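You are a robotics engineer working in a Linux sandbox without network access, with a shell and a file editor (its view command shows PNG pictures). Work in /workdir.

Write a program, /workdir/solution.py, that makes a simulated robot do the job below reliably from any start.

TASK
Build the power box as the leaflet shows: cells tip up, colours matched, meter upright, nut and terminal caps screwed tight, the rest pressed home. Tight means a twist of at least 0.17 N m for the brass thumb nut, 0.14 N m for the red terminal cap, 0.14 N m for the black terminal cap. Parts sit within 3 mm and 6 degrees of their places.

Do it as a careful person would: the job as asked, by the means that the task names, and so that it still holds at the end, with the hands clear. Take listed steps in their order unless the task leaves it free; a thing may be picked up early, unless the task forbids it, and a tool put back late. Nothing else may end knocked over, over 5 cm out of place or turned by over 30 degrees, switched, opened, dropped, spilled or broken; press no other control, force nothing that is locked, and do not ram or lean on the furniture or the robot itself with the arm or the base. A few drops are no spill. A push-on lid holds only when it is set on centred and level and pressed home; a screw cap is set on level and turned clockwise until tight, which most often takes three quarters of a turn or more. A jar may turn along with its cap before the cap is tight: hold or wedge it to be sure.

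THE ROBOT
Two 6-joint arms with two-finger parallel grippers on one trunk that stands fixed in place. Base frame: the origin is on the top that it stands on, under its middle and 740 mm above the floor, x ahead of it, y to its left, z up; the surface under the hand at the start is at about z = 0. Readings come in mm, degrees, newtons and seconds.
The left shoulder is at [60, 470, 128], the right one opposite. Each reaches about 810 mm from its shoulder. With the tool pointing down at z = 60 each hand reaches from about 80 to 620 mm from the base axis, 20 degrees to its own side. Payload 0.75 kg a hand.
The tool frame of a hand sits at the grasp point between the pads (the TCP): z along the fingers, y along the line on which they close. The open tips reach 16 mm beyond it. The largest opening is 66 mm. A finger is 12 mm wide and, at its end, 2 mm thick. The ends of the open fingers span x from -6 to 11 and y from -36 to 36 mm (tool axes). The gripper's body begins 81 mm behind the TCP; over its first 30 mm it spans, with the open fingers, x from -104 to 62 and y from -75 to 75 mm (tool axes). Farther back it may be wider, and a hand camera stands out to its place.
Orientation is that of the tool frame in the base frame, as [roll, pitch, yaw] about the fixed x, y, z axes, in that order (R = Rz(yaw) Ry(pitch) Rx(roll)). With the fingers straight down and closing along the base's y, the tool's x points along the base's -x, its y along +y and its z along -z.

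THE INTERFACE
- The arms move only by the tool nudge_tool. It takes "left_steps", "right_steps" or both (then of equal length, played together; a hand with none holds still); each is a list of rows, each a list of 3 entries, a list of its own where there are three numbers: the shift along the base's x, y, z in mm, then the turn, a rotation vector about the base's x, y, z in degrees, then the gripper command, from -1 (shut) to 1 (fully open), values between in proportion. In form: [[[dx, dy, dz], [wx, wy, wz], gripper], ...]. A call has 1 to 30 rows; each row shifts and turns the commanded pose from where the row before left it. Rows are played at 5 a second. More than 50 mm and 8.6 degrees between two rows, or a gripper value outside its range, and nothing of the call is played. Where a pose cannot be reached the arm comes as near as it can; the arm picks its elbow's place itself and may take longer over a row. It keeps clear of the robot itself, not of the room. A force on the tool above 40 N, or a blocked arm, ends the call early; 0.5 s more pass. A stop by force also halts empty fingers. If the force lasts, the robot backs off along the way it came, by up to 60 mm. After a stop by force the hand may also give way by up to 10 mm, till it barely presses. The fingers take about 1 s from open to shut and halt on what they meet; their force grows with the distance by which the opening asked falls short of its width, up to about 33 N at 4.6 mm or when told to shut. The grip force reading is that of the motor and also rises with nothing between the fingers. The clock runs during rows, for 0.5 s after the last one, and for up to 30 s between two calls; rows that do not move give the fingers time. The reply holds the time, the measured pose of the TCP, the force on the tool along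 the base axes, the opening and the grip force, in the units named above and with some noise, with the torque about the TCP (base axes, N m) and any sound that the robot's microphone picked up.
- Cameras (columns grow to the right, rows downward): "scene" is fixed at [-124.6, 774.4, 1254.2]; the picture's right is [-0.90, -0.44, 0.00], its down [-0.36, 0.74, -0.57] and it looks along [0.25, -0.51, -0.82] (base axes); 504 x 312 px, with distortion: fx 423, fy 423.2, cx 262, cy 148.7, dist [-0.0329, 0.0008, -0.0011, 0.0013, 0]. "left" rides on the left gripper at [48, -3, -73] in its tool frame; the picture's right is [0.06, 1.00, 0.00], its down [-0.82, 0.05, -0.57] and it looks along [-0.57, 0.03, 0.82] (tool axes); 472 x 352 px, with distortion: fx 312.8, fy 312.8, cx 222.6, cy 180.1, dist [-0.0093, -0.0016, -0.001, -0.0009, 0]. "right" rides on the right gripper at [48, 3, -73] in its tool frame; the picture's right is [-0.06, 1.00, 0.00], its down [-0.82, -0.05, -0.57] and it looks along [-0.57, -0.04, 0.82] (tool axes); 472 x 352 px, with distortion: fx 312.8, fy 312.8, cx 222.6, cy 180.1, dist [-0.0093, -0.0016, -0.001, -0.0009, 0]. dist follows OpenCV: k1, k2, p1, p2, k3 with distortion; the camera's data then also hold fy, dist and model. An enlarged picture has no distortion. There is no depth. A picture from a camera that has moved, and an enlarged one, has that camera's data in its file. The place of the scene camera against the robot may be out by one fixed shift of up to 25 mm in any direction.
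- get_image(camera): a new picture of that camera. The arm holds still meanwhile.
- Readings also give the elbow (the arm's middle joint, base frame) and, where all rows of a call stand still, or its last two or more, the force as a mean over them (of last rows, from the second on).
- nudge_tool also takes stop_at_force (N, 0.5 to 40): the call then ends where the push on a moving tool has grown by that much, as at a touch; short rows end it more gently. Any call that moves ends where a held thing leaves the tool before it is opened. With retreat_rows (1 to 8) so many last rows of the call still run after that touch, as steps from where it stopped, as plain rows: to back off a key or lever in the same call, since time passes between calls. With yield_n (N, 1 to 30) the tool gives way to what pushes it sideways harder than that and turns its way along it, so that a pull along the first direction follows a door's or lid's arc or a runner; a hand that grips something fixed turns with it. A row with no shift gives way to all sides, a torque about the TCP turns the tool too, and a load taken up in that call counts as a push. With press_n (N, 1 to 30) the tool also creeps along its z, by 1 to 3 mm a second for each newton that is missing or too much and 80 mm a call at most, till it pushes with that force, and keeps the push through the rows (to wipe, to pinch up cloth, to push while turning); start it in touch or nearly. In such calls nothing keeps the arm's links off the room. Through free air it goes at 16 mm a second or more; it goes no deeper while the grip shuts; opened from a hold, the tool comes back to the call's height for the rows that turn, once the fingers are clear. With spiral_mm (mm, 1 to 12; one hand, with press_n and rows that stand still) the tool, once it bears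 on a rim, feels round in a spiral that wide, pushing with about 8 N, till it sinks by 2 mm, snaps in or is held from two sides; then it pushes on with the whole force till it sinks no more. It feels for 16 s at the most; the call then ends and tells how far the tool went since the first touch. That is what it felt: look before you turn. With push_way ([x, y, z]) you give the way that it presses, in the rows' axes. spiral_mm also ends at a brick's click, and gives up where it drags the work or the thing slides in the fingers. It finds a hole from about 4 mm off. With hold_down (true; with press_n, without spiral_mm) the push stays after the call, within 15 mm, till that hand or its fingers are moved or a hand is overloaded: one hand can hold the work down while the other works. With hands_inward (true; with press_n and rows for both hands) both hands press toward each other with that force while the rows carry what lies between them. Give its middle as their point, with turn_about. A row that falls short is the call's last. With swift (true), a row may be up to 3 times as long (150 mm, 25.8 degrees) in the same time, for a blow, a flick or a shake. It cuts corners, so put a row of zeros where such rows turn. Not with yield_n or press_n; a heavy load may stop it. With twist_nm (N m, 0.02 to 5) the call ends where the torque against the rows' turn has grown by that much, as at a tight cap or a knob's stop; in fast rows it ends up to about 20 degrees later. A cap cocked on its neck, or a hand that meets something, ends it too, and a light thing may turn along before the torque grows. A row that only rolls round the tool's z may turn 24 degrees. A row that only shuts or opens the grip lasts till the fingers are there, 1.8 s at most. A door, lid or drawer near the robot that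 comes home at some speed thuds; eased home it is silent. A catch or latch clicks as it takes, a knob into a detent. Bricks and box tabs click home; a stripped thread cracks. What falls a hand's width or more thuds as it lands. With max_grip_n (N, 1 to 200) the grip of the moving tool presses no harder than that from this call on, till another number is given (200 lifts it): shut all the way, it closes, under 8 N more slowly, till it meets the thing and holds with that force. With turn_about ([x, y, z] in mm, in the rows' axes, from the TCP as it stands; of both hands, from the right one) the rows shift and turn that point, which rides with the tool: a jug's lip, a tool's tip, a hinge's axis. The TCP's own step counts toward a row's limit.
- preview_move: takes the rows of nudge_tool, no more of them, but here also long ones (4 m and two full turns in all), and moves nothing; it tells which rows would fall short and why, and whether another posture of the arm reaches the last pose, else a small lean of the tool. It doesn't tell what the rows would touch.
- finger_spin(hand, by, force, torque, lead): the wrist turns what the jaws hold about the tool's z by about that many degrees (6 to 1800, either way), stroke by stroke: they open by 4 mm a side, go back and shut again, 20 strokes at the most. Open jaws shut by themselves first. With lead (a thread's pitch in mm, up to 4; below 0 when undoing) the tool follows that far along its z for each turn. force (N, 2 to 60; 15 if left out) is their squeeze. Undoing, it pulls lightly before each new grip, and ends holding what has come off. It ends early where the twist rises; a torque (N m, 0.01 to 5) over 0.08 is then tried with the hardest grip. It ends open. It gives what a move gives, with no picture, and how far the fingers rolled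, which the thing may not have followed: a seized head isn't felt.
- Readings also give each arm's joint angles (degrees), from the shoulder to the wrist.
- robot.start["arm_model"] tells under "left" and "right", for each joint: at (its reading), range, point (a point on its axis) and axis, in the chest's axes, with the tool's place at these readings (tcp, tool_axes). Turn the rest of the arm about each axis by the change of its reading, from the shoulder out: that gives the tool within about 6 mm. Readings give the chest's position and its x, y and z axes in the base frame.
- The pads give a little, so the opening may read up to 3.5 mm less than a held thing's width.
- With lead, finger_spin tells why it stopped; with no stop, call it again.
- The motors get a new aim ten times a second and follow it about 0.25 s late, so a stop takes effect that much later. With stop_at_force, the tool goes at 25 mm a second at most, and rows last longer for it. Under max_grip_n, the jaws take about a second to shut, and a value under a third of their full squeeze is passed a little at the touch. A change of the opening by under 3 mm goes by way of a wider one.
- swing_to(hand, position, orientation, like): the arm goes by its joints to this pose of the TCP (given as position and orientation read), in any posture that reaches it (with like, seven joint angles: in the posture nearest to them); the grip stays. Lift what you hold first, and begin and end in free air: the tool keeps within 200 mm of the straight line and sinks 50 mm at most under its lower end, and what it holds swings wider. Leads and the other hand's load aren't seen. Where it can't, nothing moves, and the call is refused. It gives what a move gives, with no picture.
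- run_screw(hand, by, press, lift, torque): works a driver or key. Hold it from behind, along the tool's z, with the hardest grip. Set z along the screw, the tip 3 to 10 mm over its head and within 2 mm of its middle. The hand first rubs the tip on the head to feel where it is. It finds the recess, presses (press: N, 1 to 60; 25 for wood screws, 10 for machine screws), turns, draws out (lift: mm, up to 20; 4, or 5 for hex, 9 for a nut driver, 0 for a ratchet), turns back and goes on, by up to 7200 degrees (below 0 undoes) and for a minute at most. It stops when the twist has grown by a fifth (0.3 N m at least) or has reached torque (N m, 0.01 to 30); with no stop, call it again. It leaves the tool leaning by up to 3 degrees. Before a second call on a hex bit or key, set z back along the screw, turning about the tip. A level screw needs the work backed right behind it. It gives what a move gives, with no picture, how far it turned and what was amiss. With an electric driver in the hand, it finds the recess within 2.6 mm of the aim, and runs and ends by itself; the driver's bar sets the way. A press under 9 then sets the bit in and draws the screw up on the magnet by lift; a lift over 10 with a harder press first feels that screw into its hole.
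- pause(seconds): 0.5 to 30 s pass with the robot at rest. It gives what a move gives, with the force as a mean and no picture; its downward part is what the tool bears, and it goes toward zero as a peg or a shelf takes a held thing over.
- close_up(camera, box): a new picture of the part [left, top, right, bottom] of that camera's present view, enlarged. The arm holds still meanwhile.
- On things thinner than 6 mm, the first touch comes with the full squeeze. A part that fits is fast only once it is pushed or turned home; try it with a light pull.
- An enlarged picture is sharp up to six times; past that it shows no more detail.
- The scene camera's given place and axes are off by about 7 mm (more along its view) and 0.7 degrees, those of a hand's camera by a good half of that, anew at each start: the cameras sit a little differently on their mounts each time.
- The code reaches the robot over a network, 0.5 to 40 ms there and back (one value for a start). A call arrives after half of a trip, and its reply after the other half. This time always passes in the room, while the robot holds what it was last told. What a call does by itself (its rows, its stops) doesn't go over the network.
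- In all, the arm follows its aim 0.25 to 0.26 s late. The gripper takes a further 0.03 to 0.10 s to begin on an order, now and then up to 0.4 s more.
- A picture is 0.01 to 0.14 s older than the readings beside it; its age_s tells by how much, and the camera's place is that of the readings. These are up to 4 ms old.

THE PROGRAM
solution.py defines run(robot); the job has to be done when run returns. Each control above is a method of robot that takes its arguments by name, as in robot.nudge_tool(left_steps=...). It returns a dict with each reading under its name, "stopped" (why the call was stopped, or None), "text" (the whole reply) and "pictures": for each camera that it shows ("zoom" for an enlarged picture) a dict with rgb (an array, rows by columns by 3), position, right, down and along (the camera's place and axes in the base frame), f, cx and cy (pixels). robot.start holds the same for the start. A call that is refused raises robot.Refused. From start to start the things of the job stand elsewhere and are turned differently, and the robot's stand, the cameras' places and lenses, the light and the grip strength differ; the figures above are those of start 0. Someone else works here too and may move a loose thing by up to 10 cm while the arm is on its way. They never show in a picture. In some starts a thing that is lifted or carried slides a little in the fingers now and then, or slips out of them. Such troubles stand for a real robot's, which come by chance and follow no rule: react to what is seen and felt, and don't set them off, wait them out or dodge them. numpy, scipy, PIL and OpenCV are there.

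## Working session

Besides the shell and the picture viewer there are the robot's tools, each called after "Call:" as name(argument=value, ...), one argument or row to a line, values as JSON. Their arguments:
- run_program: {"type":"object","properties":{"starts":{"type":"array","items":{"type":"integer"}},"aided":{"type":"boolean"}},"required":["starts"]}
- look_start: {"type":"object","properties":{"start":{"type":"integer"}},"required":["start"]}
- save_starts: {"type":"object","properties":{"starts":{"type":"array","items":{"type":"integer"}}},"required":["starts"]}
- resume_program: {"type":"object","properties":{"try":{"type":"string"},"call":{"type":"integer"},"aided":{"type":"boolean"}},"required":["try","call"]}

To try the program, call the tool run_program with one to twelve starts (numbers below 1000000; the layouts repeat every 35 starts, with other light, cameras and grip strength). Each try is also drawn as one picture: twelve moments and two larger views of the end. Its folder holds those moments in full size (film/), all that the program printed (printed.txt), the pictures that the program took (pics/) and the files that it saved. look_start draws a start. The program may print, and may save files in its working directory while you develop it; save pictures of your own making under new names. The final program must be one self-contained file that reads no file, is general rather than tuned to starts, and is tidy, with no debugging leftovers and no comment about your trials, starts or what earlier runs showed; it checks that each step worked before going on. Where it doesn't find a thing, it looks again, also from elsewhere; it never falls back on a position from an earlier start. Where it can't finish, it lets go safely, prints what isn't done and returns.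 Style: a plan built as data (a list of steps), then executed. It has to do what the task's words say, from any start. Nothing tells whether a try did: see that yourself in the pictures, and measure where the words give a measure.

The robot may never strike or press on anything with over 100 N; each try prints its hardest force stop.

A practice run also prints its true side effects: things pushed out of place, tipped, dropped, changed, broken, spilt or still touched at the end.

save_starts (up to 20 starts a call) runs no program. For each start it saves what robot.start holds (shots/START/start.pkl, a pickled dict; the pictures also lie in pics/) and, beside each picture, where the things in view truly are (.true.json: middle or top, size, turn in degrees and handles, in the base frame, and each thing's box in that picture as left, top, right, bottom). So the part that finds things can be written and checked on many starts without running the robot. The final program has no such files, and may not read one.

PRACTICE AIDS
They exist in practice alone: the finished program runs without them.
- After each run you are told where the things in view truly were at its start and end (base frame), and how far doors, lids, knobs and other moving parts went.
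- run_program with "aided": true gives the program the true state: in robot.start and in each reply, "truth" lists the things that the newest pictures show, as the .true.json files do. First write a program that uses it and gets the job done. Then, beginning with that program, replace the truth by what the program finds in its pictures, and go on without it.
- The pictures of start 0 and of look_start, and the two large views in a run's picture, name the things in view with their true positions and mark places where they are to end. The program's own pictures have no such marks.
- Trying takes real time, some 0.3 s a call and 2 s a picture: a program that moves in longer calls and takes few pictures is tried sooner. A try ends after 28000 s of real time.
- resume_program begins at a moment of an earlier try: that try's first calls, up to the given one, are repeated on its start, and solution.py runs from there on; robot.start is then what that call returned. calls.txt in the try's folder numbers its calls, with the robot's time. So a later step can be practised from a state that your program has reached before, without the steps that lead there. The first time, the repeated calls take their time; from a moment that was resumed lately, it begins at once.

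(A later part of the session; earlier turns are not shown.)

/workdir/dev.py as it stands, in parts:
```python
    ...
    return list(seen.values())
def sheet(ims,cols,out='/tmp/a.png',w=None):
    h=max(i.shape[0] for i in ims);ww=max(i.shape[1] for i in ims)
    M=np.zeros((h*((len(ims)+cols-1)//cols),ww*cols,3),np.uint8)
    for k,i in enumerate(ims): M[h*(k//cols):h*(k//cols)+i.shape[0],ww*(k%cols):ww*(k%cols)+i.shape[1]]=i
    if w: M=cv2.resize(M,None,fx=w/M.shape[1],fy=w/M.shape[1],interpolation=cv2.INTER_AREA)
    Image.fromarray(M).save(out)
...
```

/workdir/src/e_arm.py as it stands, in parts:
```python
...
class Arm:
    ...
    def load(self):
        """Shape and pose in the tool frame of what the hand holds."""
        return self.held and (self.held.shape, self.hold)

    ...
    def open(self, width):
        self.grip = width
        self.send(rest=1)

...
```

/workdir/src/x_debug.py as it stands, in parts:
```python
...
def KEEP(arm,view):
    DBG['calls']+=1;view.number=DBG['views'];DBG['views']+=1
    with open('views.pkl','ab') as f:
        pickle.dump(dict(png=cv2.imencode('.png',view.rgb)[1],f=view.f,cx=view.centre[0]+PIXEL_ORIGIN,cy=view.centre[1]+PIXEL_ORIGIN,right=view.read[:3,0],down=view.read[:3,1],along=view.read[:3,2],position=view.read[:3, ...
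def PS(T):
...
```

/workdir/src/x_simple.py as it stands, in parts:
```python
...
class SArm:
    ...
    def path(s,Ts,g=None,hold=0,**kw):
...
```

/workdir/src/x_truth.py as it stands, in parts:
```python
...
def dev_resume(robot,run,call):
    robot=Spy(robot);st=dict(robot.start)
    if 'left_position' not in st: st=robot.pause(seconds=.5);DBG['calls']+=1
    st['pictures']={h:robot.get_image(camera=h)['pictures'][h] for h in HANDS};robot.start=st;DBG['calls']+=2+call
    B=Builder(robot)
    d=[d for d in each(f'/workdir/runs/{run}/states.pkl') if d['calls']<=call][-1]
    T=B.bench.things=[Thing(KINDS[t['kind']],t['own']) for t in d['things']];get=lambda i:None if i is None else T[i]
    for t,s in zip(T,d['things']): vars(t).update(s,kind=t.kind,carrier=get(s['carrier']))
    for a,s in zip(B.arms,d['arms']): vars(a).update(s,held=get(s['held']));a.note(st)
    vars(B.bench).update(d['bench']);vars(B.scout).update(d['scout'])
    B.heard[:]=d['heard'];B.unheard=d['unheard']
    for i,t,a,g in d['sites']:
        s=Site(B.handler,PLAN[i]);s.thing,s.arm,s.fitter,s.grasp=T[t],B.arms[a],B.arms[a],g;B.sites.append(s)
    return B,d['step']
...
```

Call:
run_program(
  starts=[245,246,247,249,251,252,253,254,255,256,258,273],
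)

```text
start 245: the program ran to its end; ended at 1386 s after 1453 calls; force stops 0; side effects: none; picture: runs/038_start245/film.png
truly, at the start (base frame, mm): power box base middle [360.0, -29.0, 53.0], turned -89.0 degrees; battery cell middle [239.0, 62.0, 33.0], turned 71.0 degrees; battery cell middle [370.0, 309.0, 38.0], turned 142.0 degrees; battery cell middle [195.0, 253.0, 33.0], turned 93.0 degrees; battery cell middle [101.0, 184.0, 33.0], turned 83.0 degrees; battery cell middle [216.0, 156.0, 33.0], turned 106.0 degrees; battery cell middle [111.0, -69.0, 33.0], turned -42.0 degrees; contact plate middle [234.0, -86.0, 14.0], turned -98.0 degrees; brass thumb nut middle [458.0, 11.0, 8.0], turned -93.0 degrees; red fuse middle [465.0, 307.0, 17.0], turned -48.0 degrees; blue fuse middle [216.0, -1.0, 17.0], turned -49.0 degrees; yellow fuse middle [220.0, 105.0, 17.0], turned 138.0 degrees; relay middle [97.0, 130.0, 18.0], turned -140.0 degrees; relay middle [295.0, 398.0, 18.0], turned 44.0 degrees; finned charger middle [210.0, 402.0, 8.0], turned 95.0 degrees; power box hood middle [391.0, -274.0, 68.0], turned -90.0 degrees
truly, at the end (base frame, mm): power box base middle [359.0, -30.0, 53.0], turned -88.0 degrees; battery cell middle [384.0, 48.0, 52.0], turned 101.0 degrees; battery cell middle [331.0, -5.0, 52.0], turned 134.0 degrees; battery cell middle [385.0, -5.0, 52.0], turned 99.0 degrees; battery cell middle [330.0, 47.0, 52.0], turned 47.0 degrees; battery cell middle [331.0, 21.0, 52.0], turned -1.0 degrees; contact plate middle [359.0, 20.0, 89.0], turned -88.0 degrees; brass thumb nut middle [358.0, 21.0, 100.0], turned 178.0 degrees; red fuse middle [332.0, -37.0, 38.0], turned -89.0 degrees; blue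 fuse middle [333.0, -58.0, 38.0], turned -88.0 degrees; yellow fuse middle [333.0, -79.0, 38.0], turned 92.0 degrees; relay middle [387.0, -73.0, 41.0], turned -178.0 degrees; relay middle [385.0, -40.0, 40.0], turned 91.0 degrees; finned charger middle [362.0, -110.0, 49.0], turned -89.0 degrees; power box hood middle [461.0, -293.0, 55.0], turned -76.0 degrees; volt meter middle [295.0, -342.0, 13.0], turned 140.0 degrees
Stopped: no hood was found. Not done: hood, knob, outlet, meter, red cap, black cap, the last press on the hood

start 246: the program ran to its end; ended at 1103 s after 1035 calls; force stops 0; side effects: none; picture: runs/038_start246/film.png
truly, at the start (base frame, mm): power box base middle [352.0, 8.0, 53.0], turned -94.0 degrees; battery cell middle [474.0, 313.0, 33.0], turned -118.0 degrees; battery cell middle [137.0, 320.0, 33.0], turned 171.0 degrees; battery cell middle [247.0, 49.0, 33.0], turned -28.0 degrees; battery cell middle [451.0, -1.0, 33.0], turned -97.0 degrees; battery cell middle [153.0, 104.0, 33.0], turned -67.0 degrees; contact plate middle [212.0, -157.0, 14.0], turned -85.0 degrees; brass thumb nut middle [241.0, -70.0, 8.0], turned 137.0 degrees; red fuse middle [342.0, 391.0, 5.0], turned -109.0 degrees; blue fuse middle [199.0, 195.0, 17.0], turned -51.0 degrees; yellow fuse middle [155.0, 374.0, 17.0], turned -169.0 degrees; relay middle [456.0, -116.0, 18.0], turned -165.0 degrees; relay middle [198.0, 93.0, 18.0], turned -33.0 degrees; finned charger middle [159.0, -28.0, 8.0], turned -32.0 degrees; power box hood middle [511.0, -340.0, 68.0], turned -96.0 degrees; volt meter middle [100.0, -266.0, 13.0], turned 14.0 degrees
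truly, at the end (base frame, mm): power box base middle [351.0, 7.0, 53.0], turned -94.0 degrees; battery cell middle [329.0, 85.0, 52.0], turned -104.0 degrees; blue fuse middle [322.0, -18.0, 38.0], turned -94.0 degrees; yellow fuse middle [321.0, -39.0, 38.0], turned 86.0 degrees; finned charger middle [346.0, -73.0, 49.0], turned -94.0 degrees; power box hood middle [351.0, 7.0, 80.0], turned -94.0 degrees; volt meter middle [374.0, -69.0, 115.0], turned -94.0 degrees; charging outlet middle [318.0, -65.0, 115.0], turned -94.0 degrees; switch knob middle [349.0, -29.0, 125.0], turned 137.0 degrees; red terminal cap middle [326.0, 79.0, 129.0], turned 154.0 degrees; black terminal cap middle [386.0, 75.0, 129.0], turned -101.0 degrees; charcoal cartridge middle [355.0, 475.0, 22.0], turned -90.0 degrees; funnel lid middle [450.0, 425.0, 14.0], turned -90.0 degrees; gravel cartridge middle [260.0, 475.0, 22.0], turned -90.0 degrees; thumb nut middle [455.0, 505.0, 8.0], turned -90.0 degrees; sand cartridge middle [355.0, 565.0, 22.0], turned -90.0 degrees
The power box is built.

start 247: the program ran to its end; ended at 1216 s after 1117 calls; force stops 0; side effects: none; picture: runs/038_start247/film.png
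truly, at the start (base frame, mm): power box base middle [342.0, -2.0, 53.0], turned -90.0 degrees; battery cell middle [234.0, 148.0, 33.0], turned 113.0 degrees; battery cell middle [450.0, 57.0, 33.0], turned -102.0 degrees; battery cell middle [230.0, -91.0, 33.0], turned 64.0 degrees; battery cell middle [232.0, 277.0, 33.0], turned -75.0 degrees; battery cell middle [246.0, 46.0, 33.0], turned 166.0 degrees; battery cell middle [247.0, 97.0, 33.0], turned 65.0 degrees; contact plate middle [260.0, -195.0, 14.0], turned -90.0 degrees; brass thumb nut middle [116.0, -40.0, 8.0], turned 170.0 degrees; red fuse middle [375.0, 129.0, 5.0], turned 95.0 degrees; blue fuse middle [484.0, 13.0, 17.0], turned -4.0 degrees; yellow fuse middle [249.0, -24.0, 17.0], turned -13.0 degrees; relay middle [182.0, -93.0, 18.0], turned -40.0 degrees; relay middle [145.0, 94.0, 18.0], turned -165.0 degrees; finned charger middle [407.0, 223.0, 33.0], turned -120.0 degrees; power box hood middle [370.0, -237.0, 68.0], turned -85.0 degrees
truly, at the end (base frame, mm): power box base middle [342.0, -2.0, 53.0], turned -90.0 degrees; battery cell middle [369.0, 24.0, 52.0], turned 51.0 degrees; battery cell middle [315.0, 49.0, 52.0], turned -88.0 degrees; battery cell middle [368.0, 76.0, 52.0], turned 179.0 degrees; battery cell middle [314.0, 75.0, 52.0], turned 6.0 degrees; contact plate middle [341.0, 49.0, 89.0], turned -89.0 degrees; red fuse middle [315.0, -8.0, 38.0], turned -90.0 degrees; blue fuse middle [315.0, -29.0, 38.0], turned -90.0 degrees; finned charger middle [343.0, -82.0, 49.0], turned 91.0 degrees; power box hood middle [342.0, -2.0, 80.0], turned -90.0 degrees; volt meter middle [370.0, -76.0, 115.0], turned -90.0 degrees; charging outlet middle [314.0, -76.0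, 115.0], turned -90.0 degrees; switch knob middle [342.0, -38.0, 125.0], turned -103.0 degrees; red terminal cap middle [312.0, 68.0, 129.0], turned 135.0 degrees; black terminal cap middle [372.0, 68.0, 129.0], turned 45.0 degrees; charcoal cartridge middle [355.0, 475.0, 22.0], turned -90.0 degrees
The power box is built.

start 249: the program ran to its end; ended at 1305 s after 1147 calls; force stops 0; side effects: none; picture: runs/038_start249/film.png
truly, at the start (base frame, mm): power box base middle [343.0, -24.0, 53.0], turned -89.0 degrees; battery cell middle [276.0, 370.0, 33.0], turned 124.0 degrees; battery cell middle [386.0, 395.0, 33.0], turned -101.0 degrees; battery cell middle [296.0, 294.0, 38.0], turned 34.0 degrees; battery cell middle [332.0, 118.0, 9.0], turned 0.0 degrees; battery cell middle [382.0, 290.0, 38.0], turned 9.0 degrees; contact plate middle [263.0, -231.0, 14.0], turned -99.0 degrees; brass thumb nut middle [167.0, -322.0, 8.0], turned 157.0 degrees; red fuse middle [433.0, 209.0, 22.0], turned -123.0 degrees; blue fuse middle [481.0, 232.0, 17.0], turned -175.0 degrees; yellow fuse middle [206.0, 14.0, 17.0], turned -9.0 degrees; relay middle [164.0, 32.0, 18.0], turned 128.0 degrees; relay middle [453.0, 107.0, 18.0], turned 72.0 degrees; finned charger middle [453.0, 28.0, 8.0], turned 161.0 degrees; power box hood middle [495.0, -410.0, 68.0], turned -54.0 degrees; volt meter middle [112.0, -203.0, 13.0], turned -41.0 degrees
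truly, at the end (base frame, mm): power box base middle [342.0, -23.0, 53.0], turned -88.0 degrees; battery cell middle [367.0, 55.0, 52.0], turned -165.0 degrees; battery cell middle [315.0, 1.0, 52.0], turned -121.0 degrees; battery cell middle [312.0, 53.0, 52.0], turned -80.0 degrees; contact plate middle [341.0, 28.0, 89.0], turned -88.0 degrees; red fuse middle [315.0, -30.0, 38.0], turned 91.0 degrees; relay middle [369.0, -65.0, 41.0], turned 1.0 degrees; finned charger middle [344.0, -103.0, 49.0], turned -88.0 degrees; power box hood middle [342.0, -23.0, 80.0], turned -88.0 degrees; volt meter middle [372.0, -96.0, 115.0], turned -89.0 degrees; charging outlet middle [316.0, -98.0, 115.0], turned -89.0 degrees; switch knob middle [343.0, -59.0, 125.0], turned 124.0 degrees; red terminal cap middle [310.0, 46.0, 129.0], turned -66.0 degrees; black terminal cap middle [370.0, 48.0, 129.0], turned -46.0 degrees; charcoal cartridge middle [355.0, 475.0, 22.0], turned -90.0 degrees; funnel lid middle [450.0, 425.0, 14.0], turned -90.0 degrees
The power box is built.

start 251: the program ran to its end; ended at 1291 s after 1112 calls; force stops 0; side effects: none; picture: runs/038_start251/film.png
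truly, at the start (base frame, mm): power box base middle [345.0, -10.0, 53.0], turned -90.0 degrees; battery cell middle [153.0, 159.0, 33.0], turned 34.0 degrees; battery cell middle [453.0, 45.0, 33.0], turned -55.0 degrees; battery cell middle [368.0, 202.0, 38.0], turned -155.0 degrees; battery cell middle [232.0, 404.0, 33.0], turned 115.0 degrees; battery cell middle [304.0, 311.0, 38.0], turned 85.0 degrees; battery cell middle [215.0, 122.0, 33.0], turned 81.0 degrees; contact plate middle [322.0, -174.0, 14.0], turned -92.0 degrees; brass thumb nut middle [187.0, -107.0, 8.0], turned -114.0 degrees; red fuse middle [148.0, 242.0, 17.0], turned 125.0 degrees; blue fuse middle [366.0, 388.0, 15.0], turned 5.0 degrees; relay middle [493.0, 333.0, 18.0], turned -119.0 degrees; relay middle [303.0, 385.0, 18.0], turned 97.0 degrees; finned charger middle [162.0, 9.0, 8.0], turned 4.0 degrees; power box hood middle [478.0, -348.0, 68.0], turned -32.0 degrees; volt meter middle [241.0, 74.0, 13.0], turned -75.0 degrees
truly, at the end (base frame, mm): power box base middle [345.0, -9.0, 53.0], turned -90.0 degrees; battery cell middle [372.0, 41.0, 52.0], turned 103.0 degrees; battery cell middle [317.0, 42.0, 52.0], turned -33.0 degrees; battery cell middle [371.0, 16.0, 52.0], turned 123.0 degrees; battery cell middle [372.0, 68.0, 52.0], turned 77.0 degrees; battery cell middle [318.0, 16.0, 52.0], turned 45.0 degrees; battery cell middle [317.0, 68.0, 52.0], turned 17.0 degrees; contact plate middle [344.0, 42.0, 89.0], turned -89.0 degrees; red fuse middle [317.0, -15.0, 38.0], turned 90.0 degrees; blue fuse middle [318.0, -36.0, 38.0], turned -91.0 degrees; yellow fuse middle [317.0, -57.0, 38.0], turned 90.0 degrees; relay middle [371.0, -53.0, 40.0], turned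 -90.0 degrees; relay middle [371.0, -20.0, 40.0], turned 0.0 degrees; finned charger middle [345.0, -89.0, 49.0], turned -89.0 degrees; power box hood middle [345.0, -9.0, 80.0], turned -90.0 degrees; volt meter middle [373.0, -83.0, 115.0], turned -90.0 degrees
The power box is built.

start 252: the program ran to its end; ended at 1081 s after 1014 calls; force stops 0; side effects: none; picture: runs/038_start252/film.png
truly, at the start (base frame, mm): power box base middle [410.0, -190.0, 53.0], turned -107.0 degrees; battery cell middle [293.0, -2.0, 38.0], turned 100.0 degrees; battery cell middle [526.0, 74.0, 33.0], turned -54.0 degrees; battery cell middle [287.0, -140.0, 33.0], turned 5.0 degrees; battery cell middle [188.0, 61.0, 33.0], turned -120.0 degrees; battery cell middle [468.0, 154.0, 33.0], turned -114.0 degrees; battery cell middle [200.0, -123.0, 33.0], turned -86.0 degrees; contact plate middle [254.0, -415.0, 14.0], turned -84.0 degrees; brass thumb nut middle [361.0, -643.0, 8.0], turned 173.0 degrees; red fuse middle [102.0, -122.0, 17.0], turned -143.0 degrees; blue fuse middle [173.0, 8.0, 17.0], turned -13.0 degrees; yellow fuse middle [254.0, -187.0, 17.0], turned -23.0 degrees; relay middle [373.0, 189.0, 18.0], turned -154.0 degrees; relay middle [268.0, -259.0, 18.0], turned 156.0 degrees; finned charger middle [185.0, -253.0, 8.0], turned -37.0 degrees; power box hood middle [540.0, -563.0, 68.0], turned 101.0 degrees
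truly, at the end (base frame, mm): power box base middle [408.0, -191.0, 53.0], turned -107.0 degrees; battery cell middle [389.0, -159.0, 52.0], turned 140.0 degrees; battery cell middle [397.0, -134.0, 52.0], turned -115.0 degrees; battery cell middle [404.0, -110.0, 52.0], turned -8.0 degrees; battery cell middle [456.0, -125.0, 52.0], turned -113.0 degrees; contact plate middle [422.0, -143.0, 89.0], turned -106.0 degrees; red fuse middle [380.0, -189.0, 38.0], turned 73.0 degrees; blue fuse middle [374.0, -209.0, 38.0], turned -107.0 degrees; yellow fuse middle [368.0, -229.0, 39.0], turned 73.0 degrees; relay middle [420.0, -241.0, 40.0], turned 163.0 degrees; finned charger middle [385.0, -268.0, 49.0], turned 73.0 degrees; power box hood middle [408.0, -191.0, 80.0], turned -107.0 degrees; volt meter middle [413.0, -270.0, 115.0], turned -108.0 degrees; charging outlet middle [359.0, -253.0, 115.0], turned 73.0 degrees; switch knob middle [397.0, -225.0, 125.0], turned 138.0 degrees; red terminal cap middle [400.0, -115.0, 129.0], turned -76.0 degrees
The power box is built.

start 253: the program ran to its end; ended at 1182 s after 1056 calls; force stops 0; side effects: none; picture: runs/038_start253/film.png
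truly, at the start (base frame, mm): power box base middle [345.0, 42.0, 53.0], turned -90.0 degrees; battery cell middle [288.0, 461.0, 33.0], turned 145.0 degrees; battery cell middle [212.0, 207.0, 9.0], turned 91.0 degrees; battery cell middle [341.0, 356.0, 38.0], turned 180.0 degrees; battery cell middle [357.0, 455.0, 33.0], turned 132.0 degrees; battery cell middle [244.0, 43.0, 33.0], turned -76.0 degrees; battery cell middle [539.0, 312.0, 33.0], turned -125.0 degrees; contact plate middle [240.0, -176.0, 14.0], turned -97.0 degrees; brass thumb nut middle [145.0, 45.0, 8.0], turned -94.0 degrees; blue fuse middle [395.0, 409.0, 17.0], turned -108.0 degrees; yellow fuse middle [520.0, 440.0, 17.0], turned -84.0 degrees; relay middle [451.0, 58.0, 18.0], turned -71.0 degrees; relay middle [136.0, 184.0, 18.0], turned -30.0 degrees; finned charger middle [477.0, 362.0, 11.0], turned -180.0 degrees; power box hood middle [410.0, -187.0, 68.0], turned -91.0 degrees; volt meter middle [202.0, -17.0, 13.0], turned -118.0 degrees
truly, at the end (base frame, mm): power box base middle [344.0, 42.0, 53.0], turned -90.0 degrees; battery cell middle [316.0, 119.0, 52.0], turned 31.0 degrees; battery cell middle [371.0, 120.0, 52.0], turned 70.0 degrees; battery cell middle [370.0, 93.0, 52.0], turned -120.0 degrees; contact plate middle [343.0, 94.0, 89.0], turned -90.0 degrees; blue fuse middle [317.0, 15.0, 38.0], turned 91.0 degrees; yellow fuse middle [318.0, -6.0, 39.0], turned -90.0 degrees; finned charger middle [344.0, -38.0, 49.0], turned -89.0 degrees; power box hood middle [344.0, 42.0, 80.0], turned -89.0 degrees; volt meter middle [373.0, -31.0, 115.0], turned -89.0 degrees; charging outlet middle [317.0, -32.0, 115.0], turned -89.0 degrees; switch knob middle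 [345.0, 6.0, 125.0], turned -18.0 degrees; red terminal cap middle [313.0, 112.0, 129.0], turned -108.0 degrees; black terminal cap middle [373.0, 113.0, 129.0], turned 138.0 degrees; charcoal cartridge middle [355.0, 525.0, 22.0], turned -90.0 degrees; funnel lid middle [450.0, 475.0, 14.0], turned -90.0 degrees
The power box is built.

start 254: the program ran to its end; ended at 1231 s after 1049 calls; force stops 0; side effects: none; picture: runs/038_start254/film.png
truly, at the start (base frame, mm): power box base middle [345.0, 40.0, 53.0], turned -90.0 degrees; battery cell middle [495.0, 324.0, 33.0], turned -92.0 degrees; battery cell middle [177.0, 46.0, 33.0], turned -39.0 degrees; battery cell middle [253.0, 19.0, 33.0], turned -49.0 degrees; battery cell middle [246.0, 143.0, 33.0], turned -39.0 degrees; battery cell middle [197.0, -50.0, 33.0], turned -151.0 degrees; contact plate middle [282.0, -147.0, 14.0], turned -101.0 degrees; brass thumb nut middle [296.0, -265.0, 8.0], turned 13.0 degrees; red fuse middle [275.0, 412.0, 17.0], turned -179.0 degrees; blue fuse middle [484.0, 227.0, 17.0], turned -47.0 degrees; yellow fuse middle [209.0, 415.0, 17.0], turned 154.0 degrees; relay middle [442.0, 155.0, 18.0], turned -178.0 degrees; relay middle [355.0, 246.0, 23.0], turned 75.0 degrees; finned charger middle [471.0, 83.0, 8.0], turned 140.0 degrees; power box hood middle [405.0, -190.0, 68.0], turned -99.0 degrees; volt meter middle [340.0, -355.0, 13.0], turned -148.0 degrees
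truly, at the end (base frame, mm): power box base middle [344.0, 41.0, 53.0], turned -90.0 degrees; relay middle [370.0, 30.0, 40.0], turned 90.0 degrees; relay middle [370.0, -3.0, 40.0], turned 90.0 degrees; finned charger middle [343.0, -39.0, 50.0], turned -90.0 degrees; power box hood middle [344.0, 41.0, 80.0], turned -90.0 degrees; volt meter middle [372.0, -33.0, 115.0], turned -91.0 degrees; charging outlet middle [316.0, -33.0, 115.0], turned 90.0 degrees; switch knob middle [344.0, 5.0, 125.0], turned -95.0 degrees; red terminal cap middle [314.0, 111.0, 129.0], turned -59.0 degrees; black terminal cap middle [374.0, 111.0, 129.0], turned 11.0 degrees; charcoal cartridge middle [355.0, 525.0, 22.0], turned -90.0 degrees; funnel lid middle [450.0, 475.0, 14.0], turned -90.0 degrees; gravel cartridge middle [260.0, 525.0, 22.0], turned -90.0 degrees; parts holder middle [350.0, 286.0, 10.0], turned -87.0 degrees; thumb nut middle [455.0, 555.0, 8.0], turned -90.0 degrees; sand cartridge middle [355.0, 615.0, 22.0], turned -90.0 degrees
The power box is built.

start 255: the program ran to its end; ended at 1153 s after 1058 calls; force stops 0; side effects: none; picture: runs/038_start255/film.png
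truly, at the start (base frame, mm): power box base middle [239.0, -71.0, 53.0], turned -179.0 degrees; battery cell middle [551.0, 274.0, 33.0], turned -63.0 degrees; battery cell middle [116.0, 200.0, 33.0], turned 36.0 degrees; battery cell middle [314.0, 110.0, 33.0], turned 134.0 degrees; battery cell middle [488.0, 150.0, 33.0], turned 85.0 degrees; battery cell middle [207.0, 327.0, 33.0], turned 25.0 degrees; battery cell middle [383.0, 160.0, 38.0], turned 179.0 degrees; contact plate middle [250.0, -193.0, 14.0], turned -90.0 degrees; brass thumb nut middle [356.0, -184.0, 8.0], turned -156.0 degrees; red fuse middle [314.0, 45.0, 17.0], turned 109.0 degrees; blue fuse middle [92.0, 96.0, 17.0], turned -42.0 degrees; yellow fuse middle [301.0, 381.0, 17.0], turned 165.0 degrees; relay middle [432.0, -69.0, 18.0], turned 97.0 degrees; relay middle [358.0, 108.0, 18.0], turned -66.0 degrees; finned charger middle [178.0, 121.0, 8.0], turned -87.0 degrees; power box hood middle [472.0, -346.0, 68.0], turned -117.0 degrees
truly, at the end (base frame, mm): power box base middle [238.0, -72.0, 53.0], turned -180.0 degrees; battery cell middle [263.0, -45.0, 52.0], turned 112.0 degrees; battery cell middle [264.0, -99.0, 52.0], turned 105.0 degrees; battery cell middle [289.0, -45.0, 52.0], turned 160.0 degrees; contact plate middle [289.0, -72.0, 89.0], turned -179.0 degrees; brass thumb nut middle [289.0, -72.0, 100.0], turned 158.0 degrees; red fuse middle [232.0, -46.0, 38.0], turned 0.0 degrees; relay middle [227.0, -98.0, 40.0], turned 90.0 degrees; relay middle [194.0, -98.0, 41.0], turned -90.0 degrees; finned charger middle [158.0, -72.0, 49.0], turned 0.0 degrees; power box hood middle [238.0, -72.0, 80.0], turned -180.0 degrees; volt meter middle [164.0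, -100.0, 115.0], turned -179.0 degrees; charging outlet middle [164.0, -44.0, 115.0], turned -179.0 degrees; switch knob middle [202.0, -72.0, 125.0], turned -28.0 degrees; red terminal cap middle [308.0, -42.0, 129.0], turned -152.0 degrees; black terminal cap middle [308.0, -102.0, 129.0], turned 78.0 degrees
The power box is built.

start 256: the program ran to its end; ended at 1091 s after 1198 calls; force stops 0; side effects: none; picture: runs/038_start256/film.png
truly, at the start (base frame, mm): power box base middle [364.0, -1.0, 53.0], turned -93.0 degrees; battery cell middle [429.0, 414.0, 38.0], turned 89.0 degrees; battery cell middle [364.0, 188.0, 33.0], turned 60.0 degrees; battery cell middle [265.0, 236.0, 38.0], turned -71.0 degrees; battery cell middle [51.0, 270.0, 33.0], turned -133.0 degrees; battery cell middle [274.0, 188.0, 33.0], turned -132.0 degrees; battery cell middle [248.0, 76.0, 33.0], turned 149.0 degrees; contact plate middle [224.0, -147.0, 14.0], turned -106.0 degrees; brass thumb nut middle [141.0, -114.0, 8.0], turned -68.0 degrees; red fuse middle [126.0, 27.0, 17.0], turned 0.0 degrees; blue fuse middle [244.0, 139.0, 17.0], turned 9.0 degrees; yellow fuse middle [185.0, 59.0, 17.0], turned 146.0 degrees; relay middle [158.0, 216.0, 18.0], turned 144.0 degrees; relay middle [188.0, 306.0, 18.0], turned 95.0 degrees; finned charger middle [182.0, 135.0, 8.0], turned 161.0 degrees; power box hood middle [410.0, -272.0, 68.0], turned -21.0 degrees
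truly, at the end (base frame, mm): power box base middle [364.0, -1.0, 53.0], turned -93.0 degrees; battery cell middle [392.0, 22.0, 53.0], turned 9.0 degrees; battery cell middle [394.0, 49.0, 53.0], turned 98.0 degrees; battery cell middle [342.0, 77.0, 53.0], turned -166.0 degrees; battery cell middle [338.0, 26.0, 53.0], turned -123.0 degrees; battery cell middle [395.0, 75.0, 53.0], turned -134.0 degrees; battery cell middle [340.0, 52.0, 53.0], turned 179.0 degrees; contact plate middle [366.0, 51.0, 89.0], turned -93.0 degrees; brass thumb nut middle [361.0, 63.0, 106.0], turned 63.0 degrees; red fuse middle [126.0, 27.0, 17.0], turned 0.0 degrees; blue fuse middle [244.0, 139.0, 17.0], turned 9.0 degrees; yellow fuse middle [185.0, 59.0, 17.0], turned 146.0 degrees; relay middle [158.0, 216.0, 18.0], turned 144.0 degrees; relay middle [188.0, 306.0, 18.0], turned 95.0 degrees; finned charger middle [182.0, 135.0, 8.0], turned 161.0 degrees; power box hood middle [410.0, -272.0, 68.0], turned -21.0 degrees
Stopped: the nut is not where it was seen. Not done: nut, red fuse, blue fuse, yellow fuse, relay, relay, charger, hood, knob, outlet, meter, red cap, black cap, the last press on the hood

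start 258: the program ran to its end; ended at 1264 s after 1066 calls; force stops 0; side effects: none; picture: runs/038_start258/film.png
truly, at the start (base frame, mm): power box base middle [404.0, -24.0, 53.0], turned -104.0 degrees; battery cell middle [352.0, 306.0, 38.0], turned -57.0 degrees; battery cell middle [44.0, 193.0, 33.0], turned -126.0 degrees; battery cell middle [245.0, 136.0, 33.0], turned 143.0 degrees; battery cell middle [107.0, 94.0, 33.0], turned 111.0 degrees; battery cell middle [299.0, 400.0, 33.0], turned -110.0 degrees; battery cell middle [250.0, 15.0, 33.0], turned 100.0 degrees; contact plate middle [258.0, -163.0, 14.0], turned -94.0 degrees; brass thumb nut middle [249.0, -283.0, 8.0], turned -98.0 degrees; red fuse middle [344.0, 197.0, 10.0], turned 21.0 degrees; blue fuse middle [489.0, 334.0, 17.0], turned 125.0 degrees; yellow fuse middle [325.0, 289.0, 24.0], turned -110.0 degrees; relay middle [145.0, 20.0, 18.0], turned -123.0 degrees; relay middle [126.0, -67.0, 18.0], turned 74.0 degrees; finned charger middle [227.0, 391.0, 8.0], turned -8.0 degrees; power box hood middle [410.0, -272.0, 68.0], turned -86.0 degrees
truly, at the end (base frame, mm): power box base middle [381.0, 0.0, 53.0], turned -105.0 degrees; blue fuse middle [348.0, -19.0, 38.0], turned 76.0 degrees; finned charger middle [361.0, -77.0, 49.0], turned -105.0 degrees; power box hood middle [381.0, 0.0, 80.0], turned -104.0 degrees; volt meter middle [390.0, -78.0, 115.0], turned -105.0 degrees; charging outlet middle [336.0, -65.0, 115.0], turned -104.0 degrees; switch knob middle [372.0, -35.0, 125.0], turned -85.0 degrees; red terminal cap middle [369.0, 75.0, 129.0], turned 120.0 degrees; black terminal cap middle [428.0, 61.0, 129.0], turned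 18.0 degrees; charcoal cartridge middle [355.0, 475.0, 22.0], turned -90.0 degrees; funnel lid middle [450.0, 425.0, 14.0], turned -90.0 degrees; gravel cartridge middle [260.0, 475.0, 22.0], turned -90.0 degrees; thumb nut middle [455.0, 505.0, 8.0], turned -90.0 degrees; sand cartridge middle [355.0, 565.0, 22.0], turned -90.0 degrees; parts holder middle [348.0, 263.0, 10.0], turned -89.0 degrees; thumb nut middle [455.0, 570.0, 8.0], turned -90.0 degrees
The power box is built.

start 273: the program ran to its end; ended at 1206 s after 1018 calls; force stops 0; side effects: none; picture: runs/038_start273/film.png
truly, at the start (base frame, mm): power box base middle [295.0, 40.0, 53.0], turned -90.0 degrees; battery cell middle [388.0, 56.0, 33.0], turned 52.0 degrees; battery cell middle [47.0, 92.0, 33.0], turned -167.0 degrees; battery cell middle [310.0, 459.0, 33.0], turned -59.0 degrees; battery cell middle [374.0, 181.0, 33.0], turned 23.0 degrees; battery cell middle [119.0, 2.0, 33.0], turned -127.0 degrees; battery cell middle [171.0, 14.0, 33.0], turned -160.0 degrees; contact plate middle [253.0, -129.0, 14.0], turned -93.0 degrees; brass thumb nut middle [18.0, -137.0, 8.0], turned -48.0 degrees; red fuse middle [386.0, 395.0, 22.0], turned 57.0 degrees; blue fuse middle [389.0, 134.0, 17.0], turned 167.0 degrees; yellow fuse middle [210.0, 56.0, 17.0], turned -6.0 degrees; relay middle [403.0, 2.0, 18.0], turned 17.0 degrees; relay middle [153.0, 342.0, 18.0], turned -161.0 degrees; finned charger middle [178.0, 256.0, 11.0], turned 1.0 degrees; power box hood middle [416.0, -299.0, 68.0], turned 106.0 degrees
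truly, at the end (base frame, mm): power box base middle [293.0, 42.0, 53.0], turned -89.0 degrees; battery cell middle [319.0, 68.0, 52.0], turned -7.0 degrees; battery cell middle [266.0, 67.0, 52.0], turned 13.0 degrees; blue fuse middle [266.0, 15.0, 38.0], turned -89.0 degrees; relay middle [319.0, -1.0, 40.0], turned 1.0 degrees; power box hood middle [293.0, 42.0, 80.0], turned -89.0 degrees; volt meter middle [322.0, -31.0, 115.0], turned -89.0 degrees; charging outlet middle [266.0, -32.0, 115.0], turned -89.0 degrees; switch knob middle [293.0, 6.0, 125.0], turned 75.0 degrees; red terminal cap middle [261.0, 112.0, 129.0], turned -9.0 degrees; black terminal cap middle [321.0, 113.0, 129.0], turned 11.0 degrees; funnel lid middle [400.0, 475.0, 14.0], turned -90.0 degrees; charcoal cartridge middle [305.0, 525.0, 22.0], turned -90.0 degrees; thumb nut middle [405.0, 555.0, 8.0], turned -90.0 degrees; parts holder middle [302.0, 307.0, 10.0], turned -89.0 degrees; gravel cartridge middle [210.0, 525.0, 22.0], turned -90.0 degrees
The power box is built.
```

View /workdir/runs/038_start245/film.png

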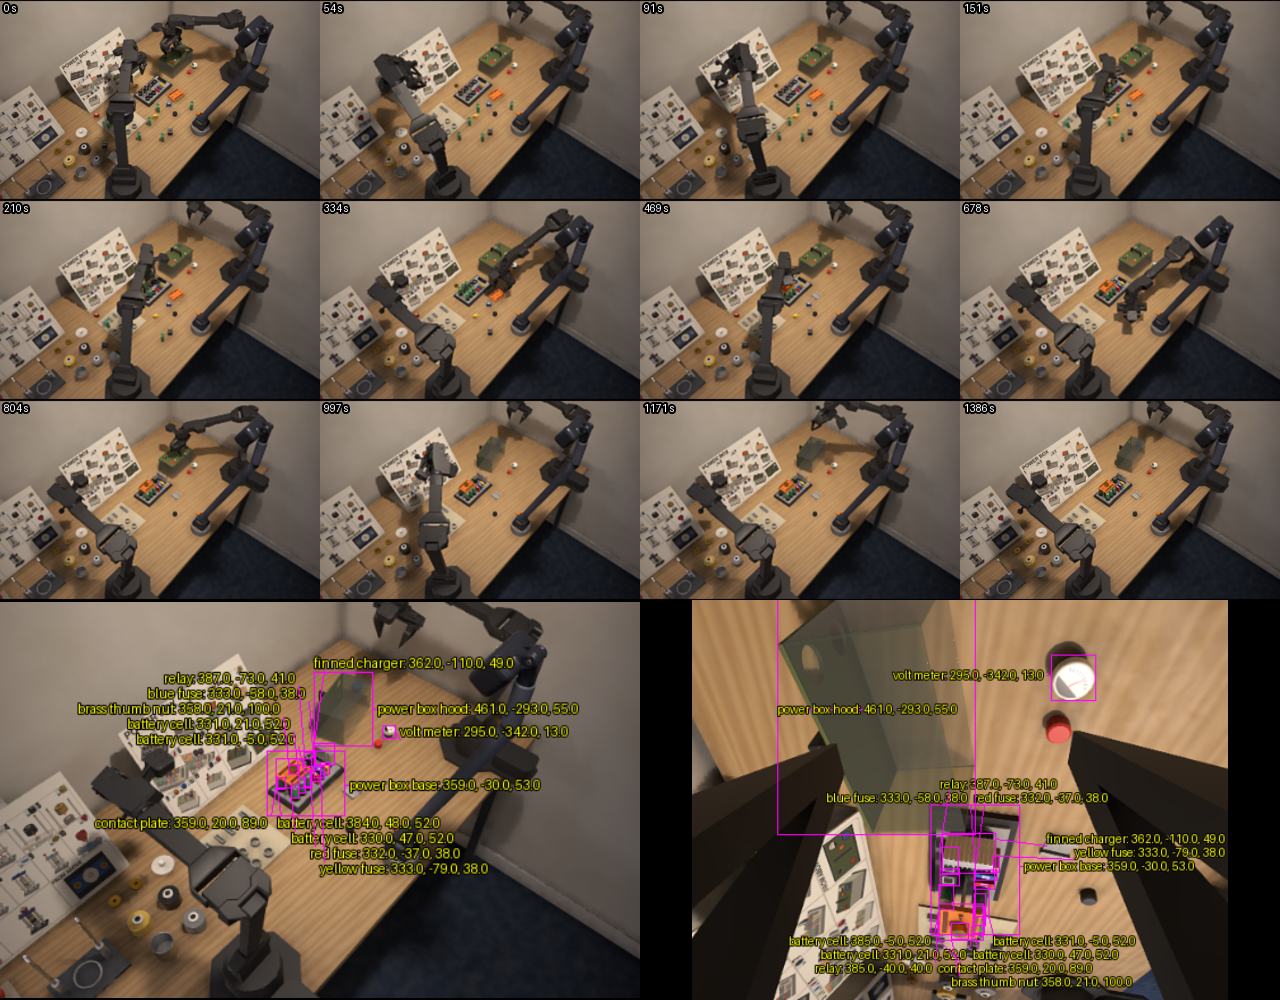

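```bash
cd /workdir; cp -r src bak/src_038; cp solution.py bak/final_038.py; ls runs/038_start245 runs/038_start245/film; ls runs/038_start245/pics | wc -l;  ls runs/038_start245/pics | tail -3; head -c 1500 runs/038_start245/calls.txt; du -sh runs; df -h . | tail -1
```

```text
runs/038_start245:
calls.txt
film
film.png
pics
printed.txt
solution.py

runs/038_start245/film:
00_0s.png
01_54s.png
02_91s.png
03_151s.png
04_210s.png
05_334s.png
06_469s.png
07_678s.png
08_804s.png
09_997s.png
10_1171s.png
11_1386s.png
1736
998_zoom.png
999_zoom.json
999_zoom.png
1 3.4 s nudge_tool
2 6.5 s nudge_tool
3 9.2 s nudge_tool
4 9.2 s close_up
5 11.0 s nudge_tool
6 11.0 s close_up
7 11.0 s close_up
8 13.2 s nudge_tool
9 13.2 s close_up
10 14.3 s nudge_tool
11 14.3 s close_up
12 14.3 s close_up
13 18.6 s nudge_tool
14 18.6 s close_up
15 18.7 s close_up
16 22.0 s nudge_tool
17 22.0 s close_up
18 22.1 s close_up
19 23.8 s nudge_tool
20 23.8 s close_up
21 23.8 s close_up
22 28.2 s nudge_tool
23 31.4 s nudge_tool
24 31.4 s close_up
25 31.4 s close_up
26 34.1 s nudge_tool
27 34.1 s close_up
28 35.2 s nudge_tool
29 35.2 s close_up
30 35.3 s close_up
31 38.0 s nudge_tool
32 38.0 s close_up
33 38.0 s close_up
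34 40.4 s nudge_tool
35 40.4 s close_up
36 40.4 s close_up
37 42.1 s nudge_tool
38 42.1 s close_up
39 42.2 s close_up
40 48.0 s nudge_tool
41 48.0 s close_up
42 48.2 s close_up
43 48.5 s close_up
44 49.5 s close_up
45 49.7 s close_up
46 50.0 s close_up
47 50.1 s close_up
48 50.5 s close_up
49 51.3 s close_up
50 51.3 s close_up
51 51.5 s close_up
52 51.6 s close_up
53 51.6 s close_up
54 52.3 s close_up
55 52.3 s close_up
56 54.4 s nudge_tool
57 54.4 s close_up
58 54.6 s close_up
59 55.4 s close_up
60 55.9 s close_up
61 56.6 s close_up
62 56.8 s close_up
63 57.1 s close_up
64 57.2 s close_up
65 57.4 s close_up
66 58.5 s close_up
67 59.0 s close_up
68 59.4 s close_up
69 60.0 s close_up
70 60.0 s close_up
71 65.0 s nudge_tool
72 67.5 s nudge_tool
73 67.5 s close_up
74 67.8 s close_up
75 71.3 s nudge_tool
76 71.3 s close_up
77 71.6 s close_up
78 71.9 24G	runs
/dev/vda        252G   25G   57G  31% /
```

```bash
cd /workdir && cat > pv.py <<'EOF'
# pv.py RUN t0 t1 [cols] : montage of a final run's pictures
import sys,glob,json,cv2,numpy as np,os
run=sys.argv[1].replace('_','_start');t0,t1=float(sys.argv[2]),float(sys.argv[3]);cols=int(sys.argv[4]) if len(sys.argv)>4 else 5
L=[l.split() for l in open(f'runs/{run}/calls.txt')]
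P=[l for l in L if l[3] in('close_up','get_image')]
F=sorted(glob.glob(f'runs/{run}/pics/*.png'),key=lambda f:int(os.path.basename(f).split('_')[0]))
F=F[len(F)-len(P):]
ims=[]
W=1500//cols
for l,f in zip(P,F):
    if t0<=float(l[1])<=t1:
        im=cv2.imread(f);h,w=im.shape[:2];s=min(W/w,W*.75/h);im=cv2.resize(im,None,fx=s,fy=s,interpolation=cv2.INTER_AREA);c=np.zeros((int(W*.75)+1,W,3),np.uint8);c[:im.shape[0],:im.shape[1]]=im
        j=json.load(open(f[:-3]+'json'))
        cv2.putText(c,f'{l[0]} {l[1]}s',(3,14),0,.5,(0,255,255),1);ims.append(c);print(l[0],l[1],os.path.basename(f),np.round(j['position']))
while len(ims)%cols: ims.append(ims[0]*0)
cv2.imwrite('/tmp/a.png',np.vstack([np.hstack(ims[i:i+cols]) for i in range(0,len(ims),cols)]))
EOF
awk '$2>770 && $2<880' runs/038_start245/calls.txt | awk '{printf "%s:%s%s ",$1,$2,substr($4,1,1); if(NF>4)print $0}'; echo; cat runs/038_start245/pics/999_zoom.json | head -c 600; ./py pv.py 038_245 780 850
```

```text
698:770.9n 699:770.9c 700:771.7n 701:773.1n 702:773.8n 703:774.5n 704:774.5c 705:775.5n 706:782.1n 707:783.5n 708:783.5c 709:785.0n 710:785.0c 711:785.1c 712:786.0n 713:786.9n 714:786.9c 715:787.1c 716:787.9n 717:789.2n 718:790.2n 719:791.2n 720:792.1n 721:793.1n 722:794.0n 723:794.7n 724:794.7c 725:794.9c 726:795.9n 727:797.4n 728:799.9n 729:799.9c 730:802.1n 731:802.1c 732:802.9n 733:804.2n 734:804.9n 735:804.9c 736:806.1n 737:808.7n 738:810.8n 739:810.8c 740:811.0c 741:811.3c 742:811.4c 743:811.6c 744:811.6c 745:812.5c 746:812.5c 747:812.6c 748:814.1n 749:814.1c 750:814.3c 751:816.5n 752:816.5c 753:816.7c 754:816.7c 755:817.5c 756:817.9c 757:818.0c 758:818.9c 759:819.5c 760:821.1n 761:821.1c 762:821.4c 763:821.8c 764:821.8c 765:822.0c 766:822.4c 767:823.0c 768:823.1c 769:823.1c 770:823.1c 771:824.9n 772:824.9c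 773:825.0c 774:825.2c 775:825.7c 776:828.5n 777:828.5c 778:828.8c 779:829.1c 780:829.3c 781:829.4c 782:829.6c 783:829.8c 784:832.2n 785:832.2c 786:832.5c 787:832.9c 788:835.6n 789:835.6c 790:835.9c 791:836.2c 792:836.6c 793:837.1c 794:837.2c 795:837.8c 796:838.8c 797:839.4c 798:839.6c 799:843.1n 800:843.1c 801:843.4c 802:843.9c 803:850.5n 804:854.4n 805:854.4c 806:854.7c 807:855.1c 808:857.5c 809:857.8c 810:857.8c 811:859.4n 812:859.4c 813:859.8c 814:861.4c 815:863.8c 816:864.5c 817:867.5n 818:867.5c 819:867.8c 820:868.6c 821:869.2c 822:870.0c 823:870.3c 824:872.4n 825:874.6n 826:874.6c 827:874.9c 828:876.5c 829:877.1c 830:877.5c 831:879.3n 832:879.3c 
{"position": [416.6, -155.0, 452.8], "right": [-0.3143, -0.8837, -0.3468], "down": [-0.9403, 0.3398, -0.014], "along": [0.1302, 0.3218, -0.9378], "f": 1190.4, "cx": 260.9, "cy": 327.9, "age_s": 0.032}708 783.5 759_zoom.png [ 264. -113.  200.]
710 785.0 761_zoom.png [ 265. -115.  140.]
711 785.1 762_zoom.png [ 265. -115.  140.]
714 786.9 765_zoom.png [ 266. -116.  123.]
715 787.1 766_zoom.png [ 266. -116.  123.]
724 794.7 775_zoom.png [ 265. -114.  106.]
725 794.9 776_zoom.png [ 265. -114.  106.]
729 799.9 780_zoom.png [293. -28. 234.]
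731 802.1 782_zoom.png [ 309. -270.  236.]
735 804.9 787_zoom.png [ 322. -270.  193.]
739 810.8 791_zoom.png [ 309. -223.  464.]
740 811.0 792_zoom.png [ 309. -223.  464.]
741 811.3 793_zoom.png [ 309. -223.  464.]
742 811.4 794_zoom.png [ 309. -223.  464.]
743 811.6 795_zoom.png [ 309. -223.  464.]
744 811.6 796_zoom.png [ 309. -223.  464.]
745 812.5 797_zoom.png [ 309. -223.  464.]
746 812.5 798_zoom.png [ 309. -223.  464.]
747 812.6 799_zoom.png [ 309. -223.  464.]
749 814.1 801_zoom.png [ 319. -215.  402.]
750 814.3 802_zoom.png [ 319. -215.  402.]
752 816.5 804_zoom.png [ 238. -227.  454.]
753 816.7 805_zoom.png [ 238. -227.  454.]
754 816.7 806_zoom.png [ 238. -227.  454.]
755 817.5 807_zoom.png [ 238. -227.  454.]
756 817.9 808_zoom.png [ 238. -227.  454.]
757 818.0 809_zoom.png [ 238. -227.  454.]
758 818.9 810_zoom.png [ 238. -227.  454.]
759 819.5 811_zoom.png [ 238. -227.  454.]
761 821.1 813_zoom.png [ 203. -166.  452.]
762 821.4 814_zoom.png [ 203. -166.  452.]
763 821.8 815_zoom.png [ 203. -166.  452.]
764 821.8 816_zoom.png [ 203. -166.  452.]
765 822.0 817_zoom.png [ 203. -166.  452.]
766 822.4 818_zoom.png [ 203. -166.  452.]
767 823.0 819_zoom.png [ 203. -166.  452.]
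768 823.1 820_zoom.png [ 203. -166.  452.]
769 823.1 821_zoom.png [ 203. -166.  452.]
770 823.1 822_zoom.png [ 203. -166.  452.]
772 824.9 824_zoom.png [ 241. -259.  375.]
773 825.0 825_zoom.png [ 241. -259.  375.]
774 825.2 826_zoom.png [ 242. -259.  375.]
775 825.7 827_zoom.png [ 241. -259.  375.]
777 828.5 829_zoom.png [ 318. -141.  450.]
778 828.8 830_zoom.png [ 318. -141.  450.]
779 829.1 831_zoom.png [ 318. -140.  450.]
780 829.3 832_zoom.png [ 318. -140.  450.]
781 829.4 833_zoom.png [ 318. -140.  450.]
782 829.6 834_zoom.png [ 318. -140.  450.]
783 829.8 835_zoom.png [ 318. -140.  450.]
785 832.2 837_zoom.png [ 317. -318.  479.]
786 832.5 838_zoom.png [ 316. -319.  479.]
787 832.9 839_zoom.png [ 316. -319.  479.]
789 835.6 841_zoom.png [ 255. -128.  451.]
790 835.9 842_zoom.png [ 255. -128.  451.]
791 836.2 843_zoom.png [ 255. -128.  451.]
792 836.6 844_zoom.png [ 255. -128.  451.]
793 837.1 845_zoom.png [ 255. -128.  451.]
794 837.2 846_zoom.png [ 255. -128.  451.]
795 837.8 847_zoom.png [ 255. -128.  451.]
796 838.8 848_zoom.png [ 255. -128.  451.]
797 839.4 849_zoom.png [ 255. -128.  451.]
798 839.6 850_zoom.png [ 255. -128.  451.]
800 843.1 852_zoom.png [ 484. -383.  451.]
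801 843.4 853_zoom.png [ 484. -383.  451.]
802 843.9 854_zoom.png [ 484. -383.  451.]
```

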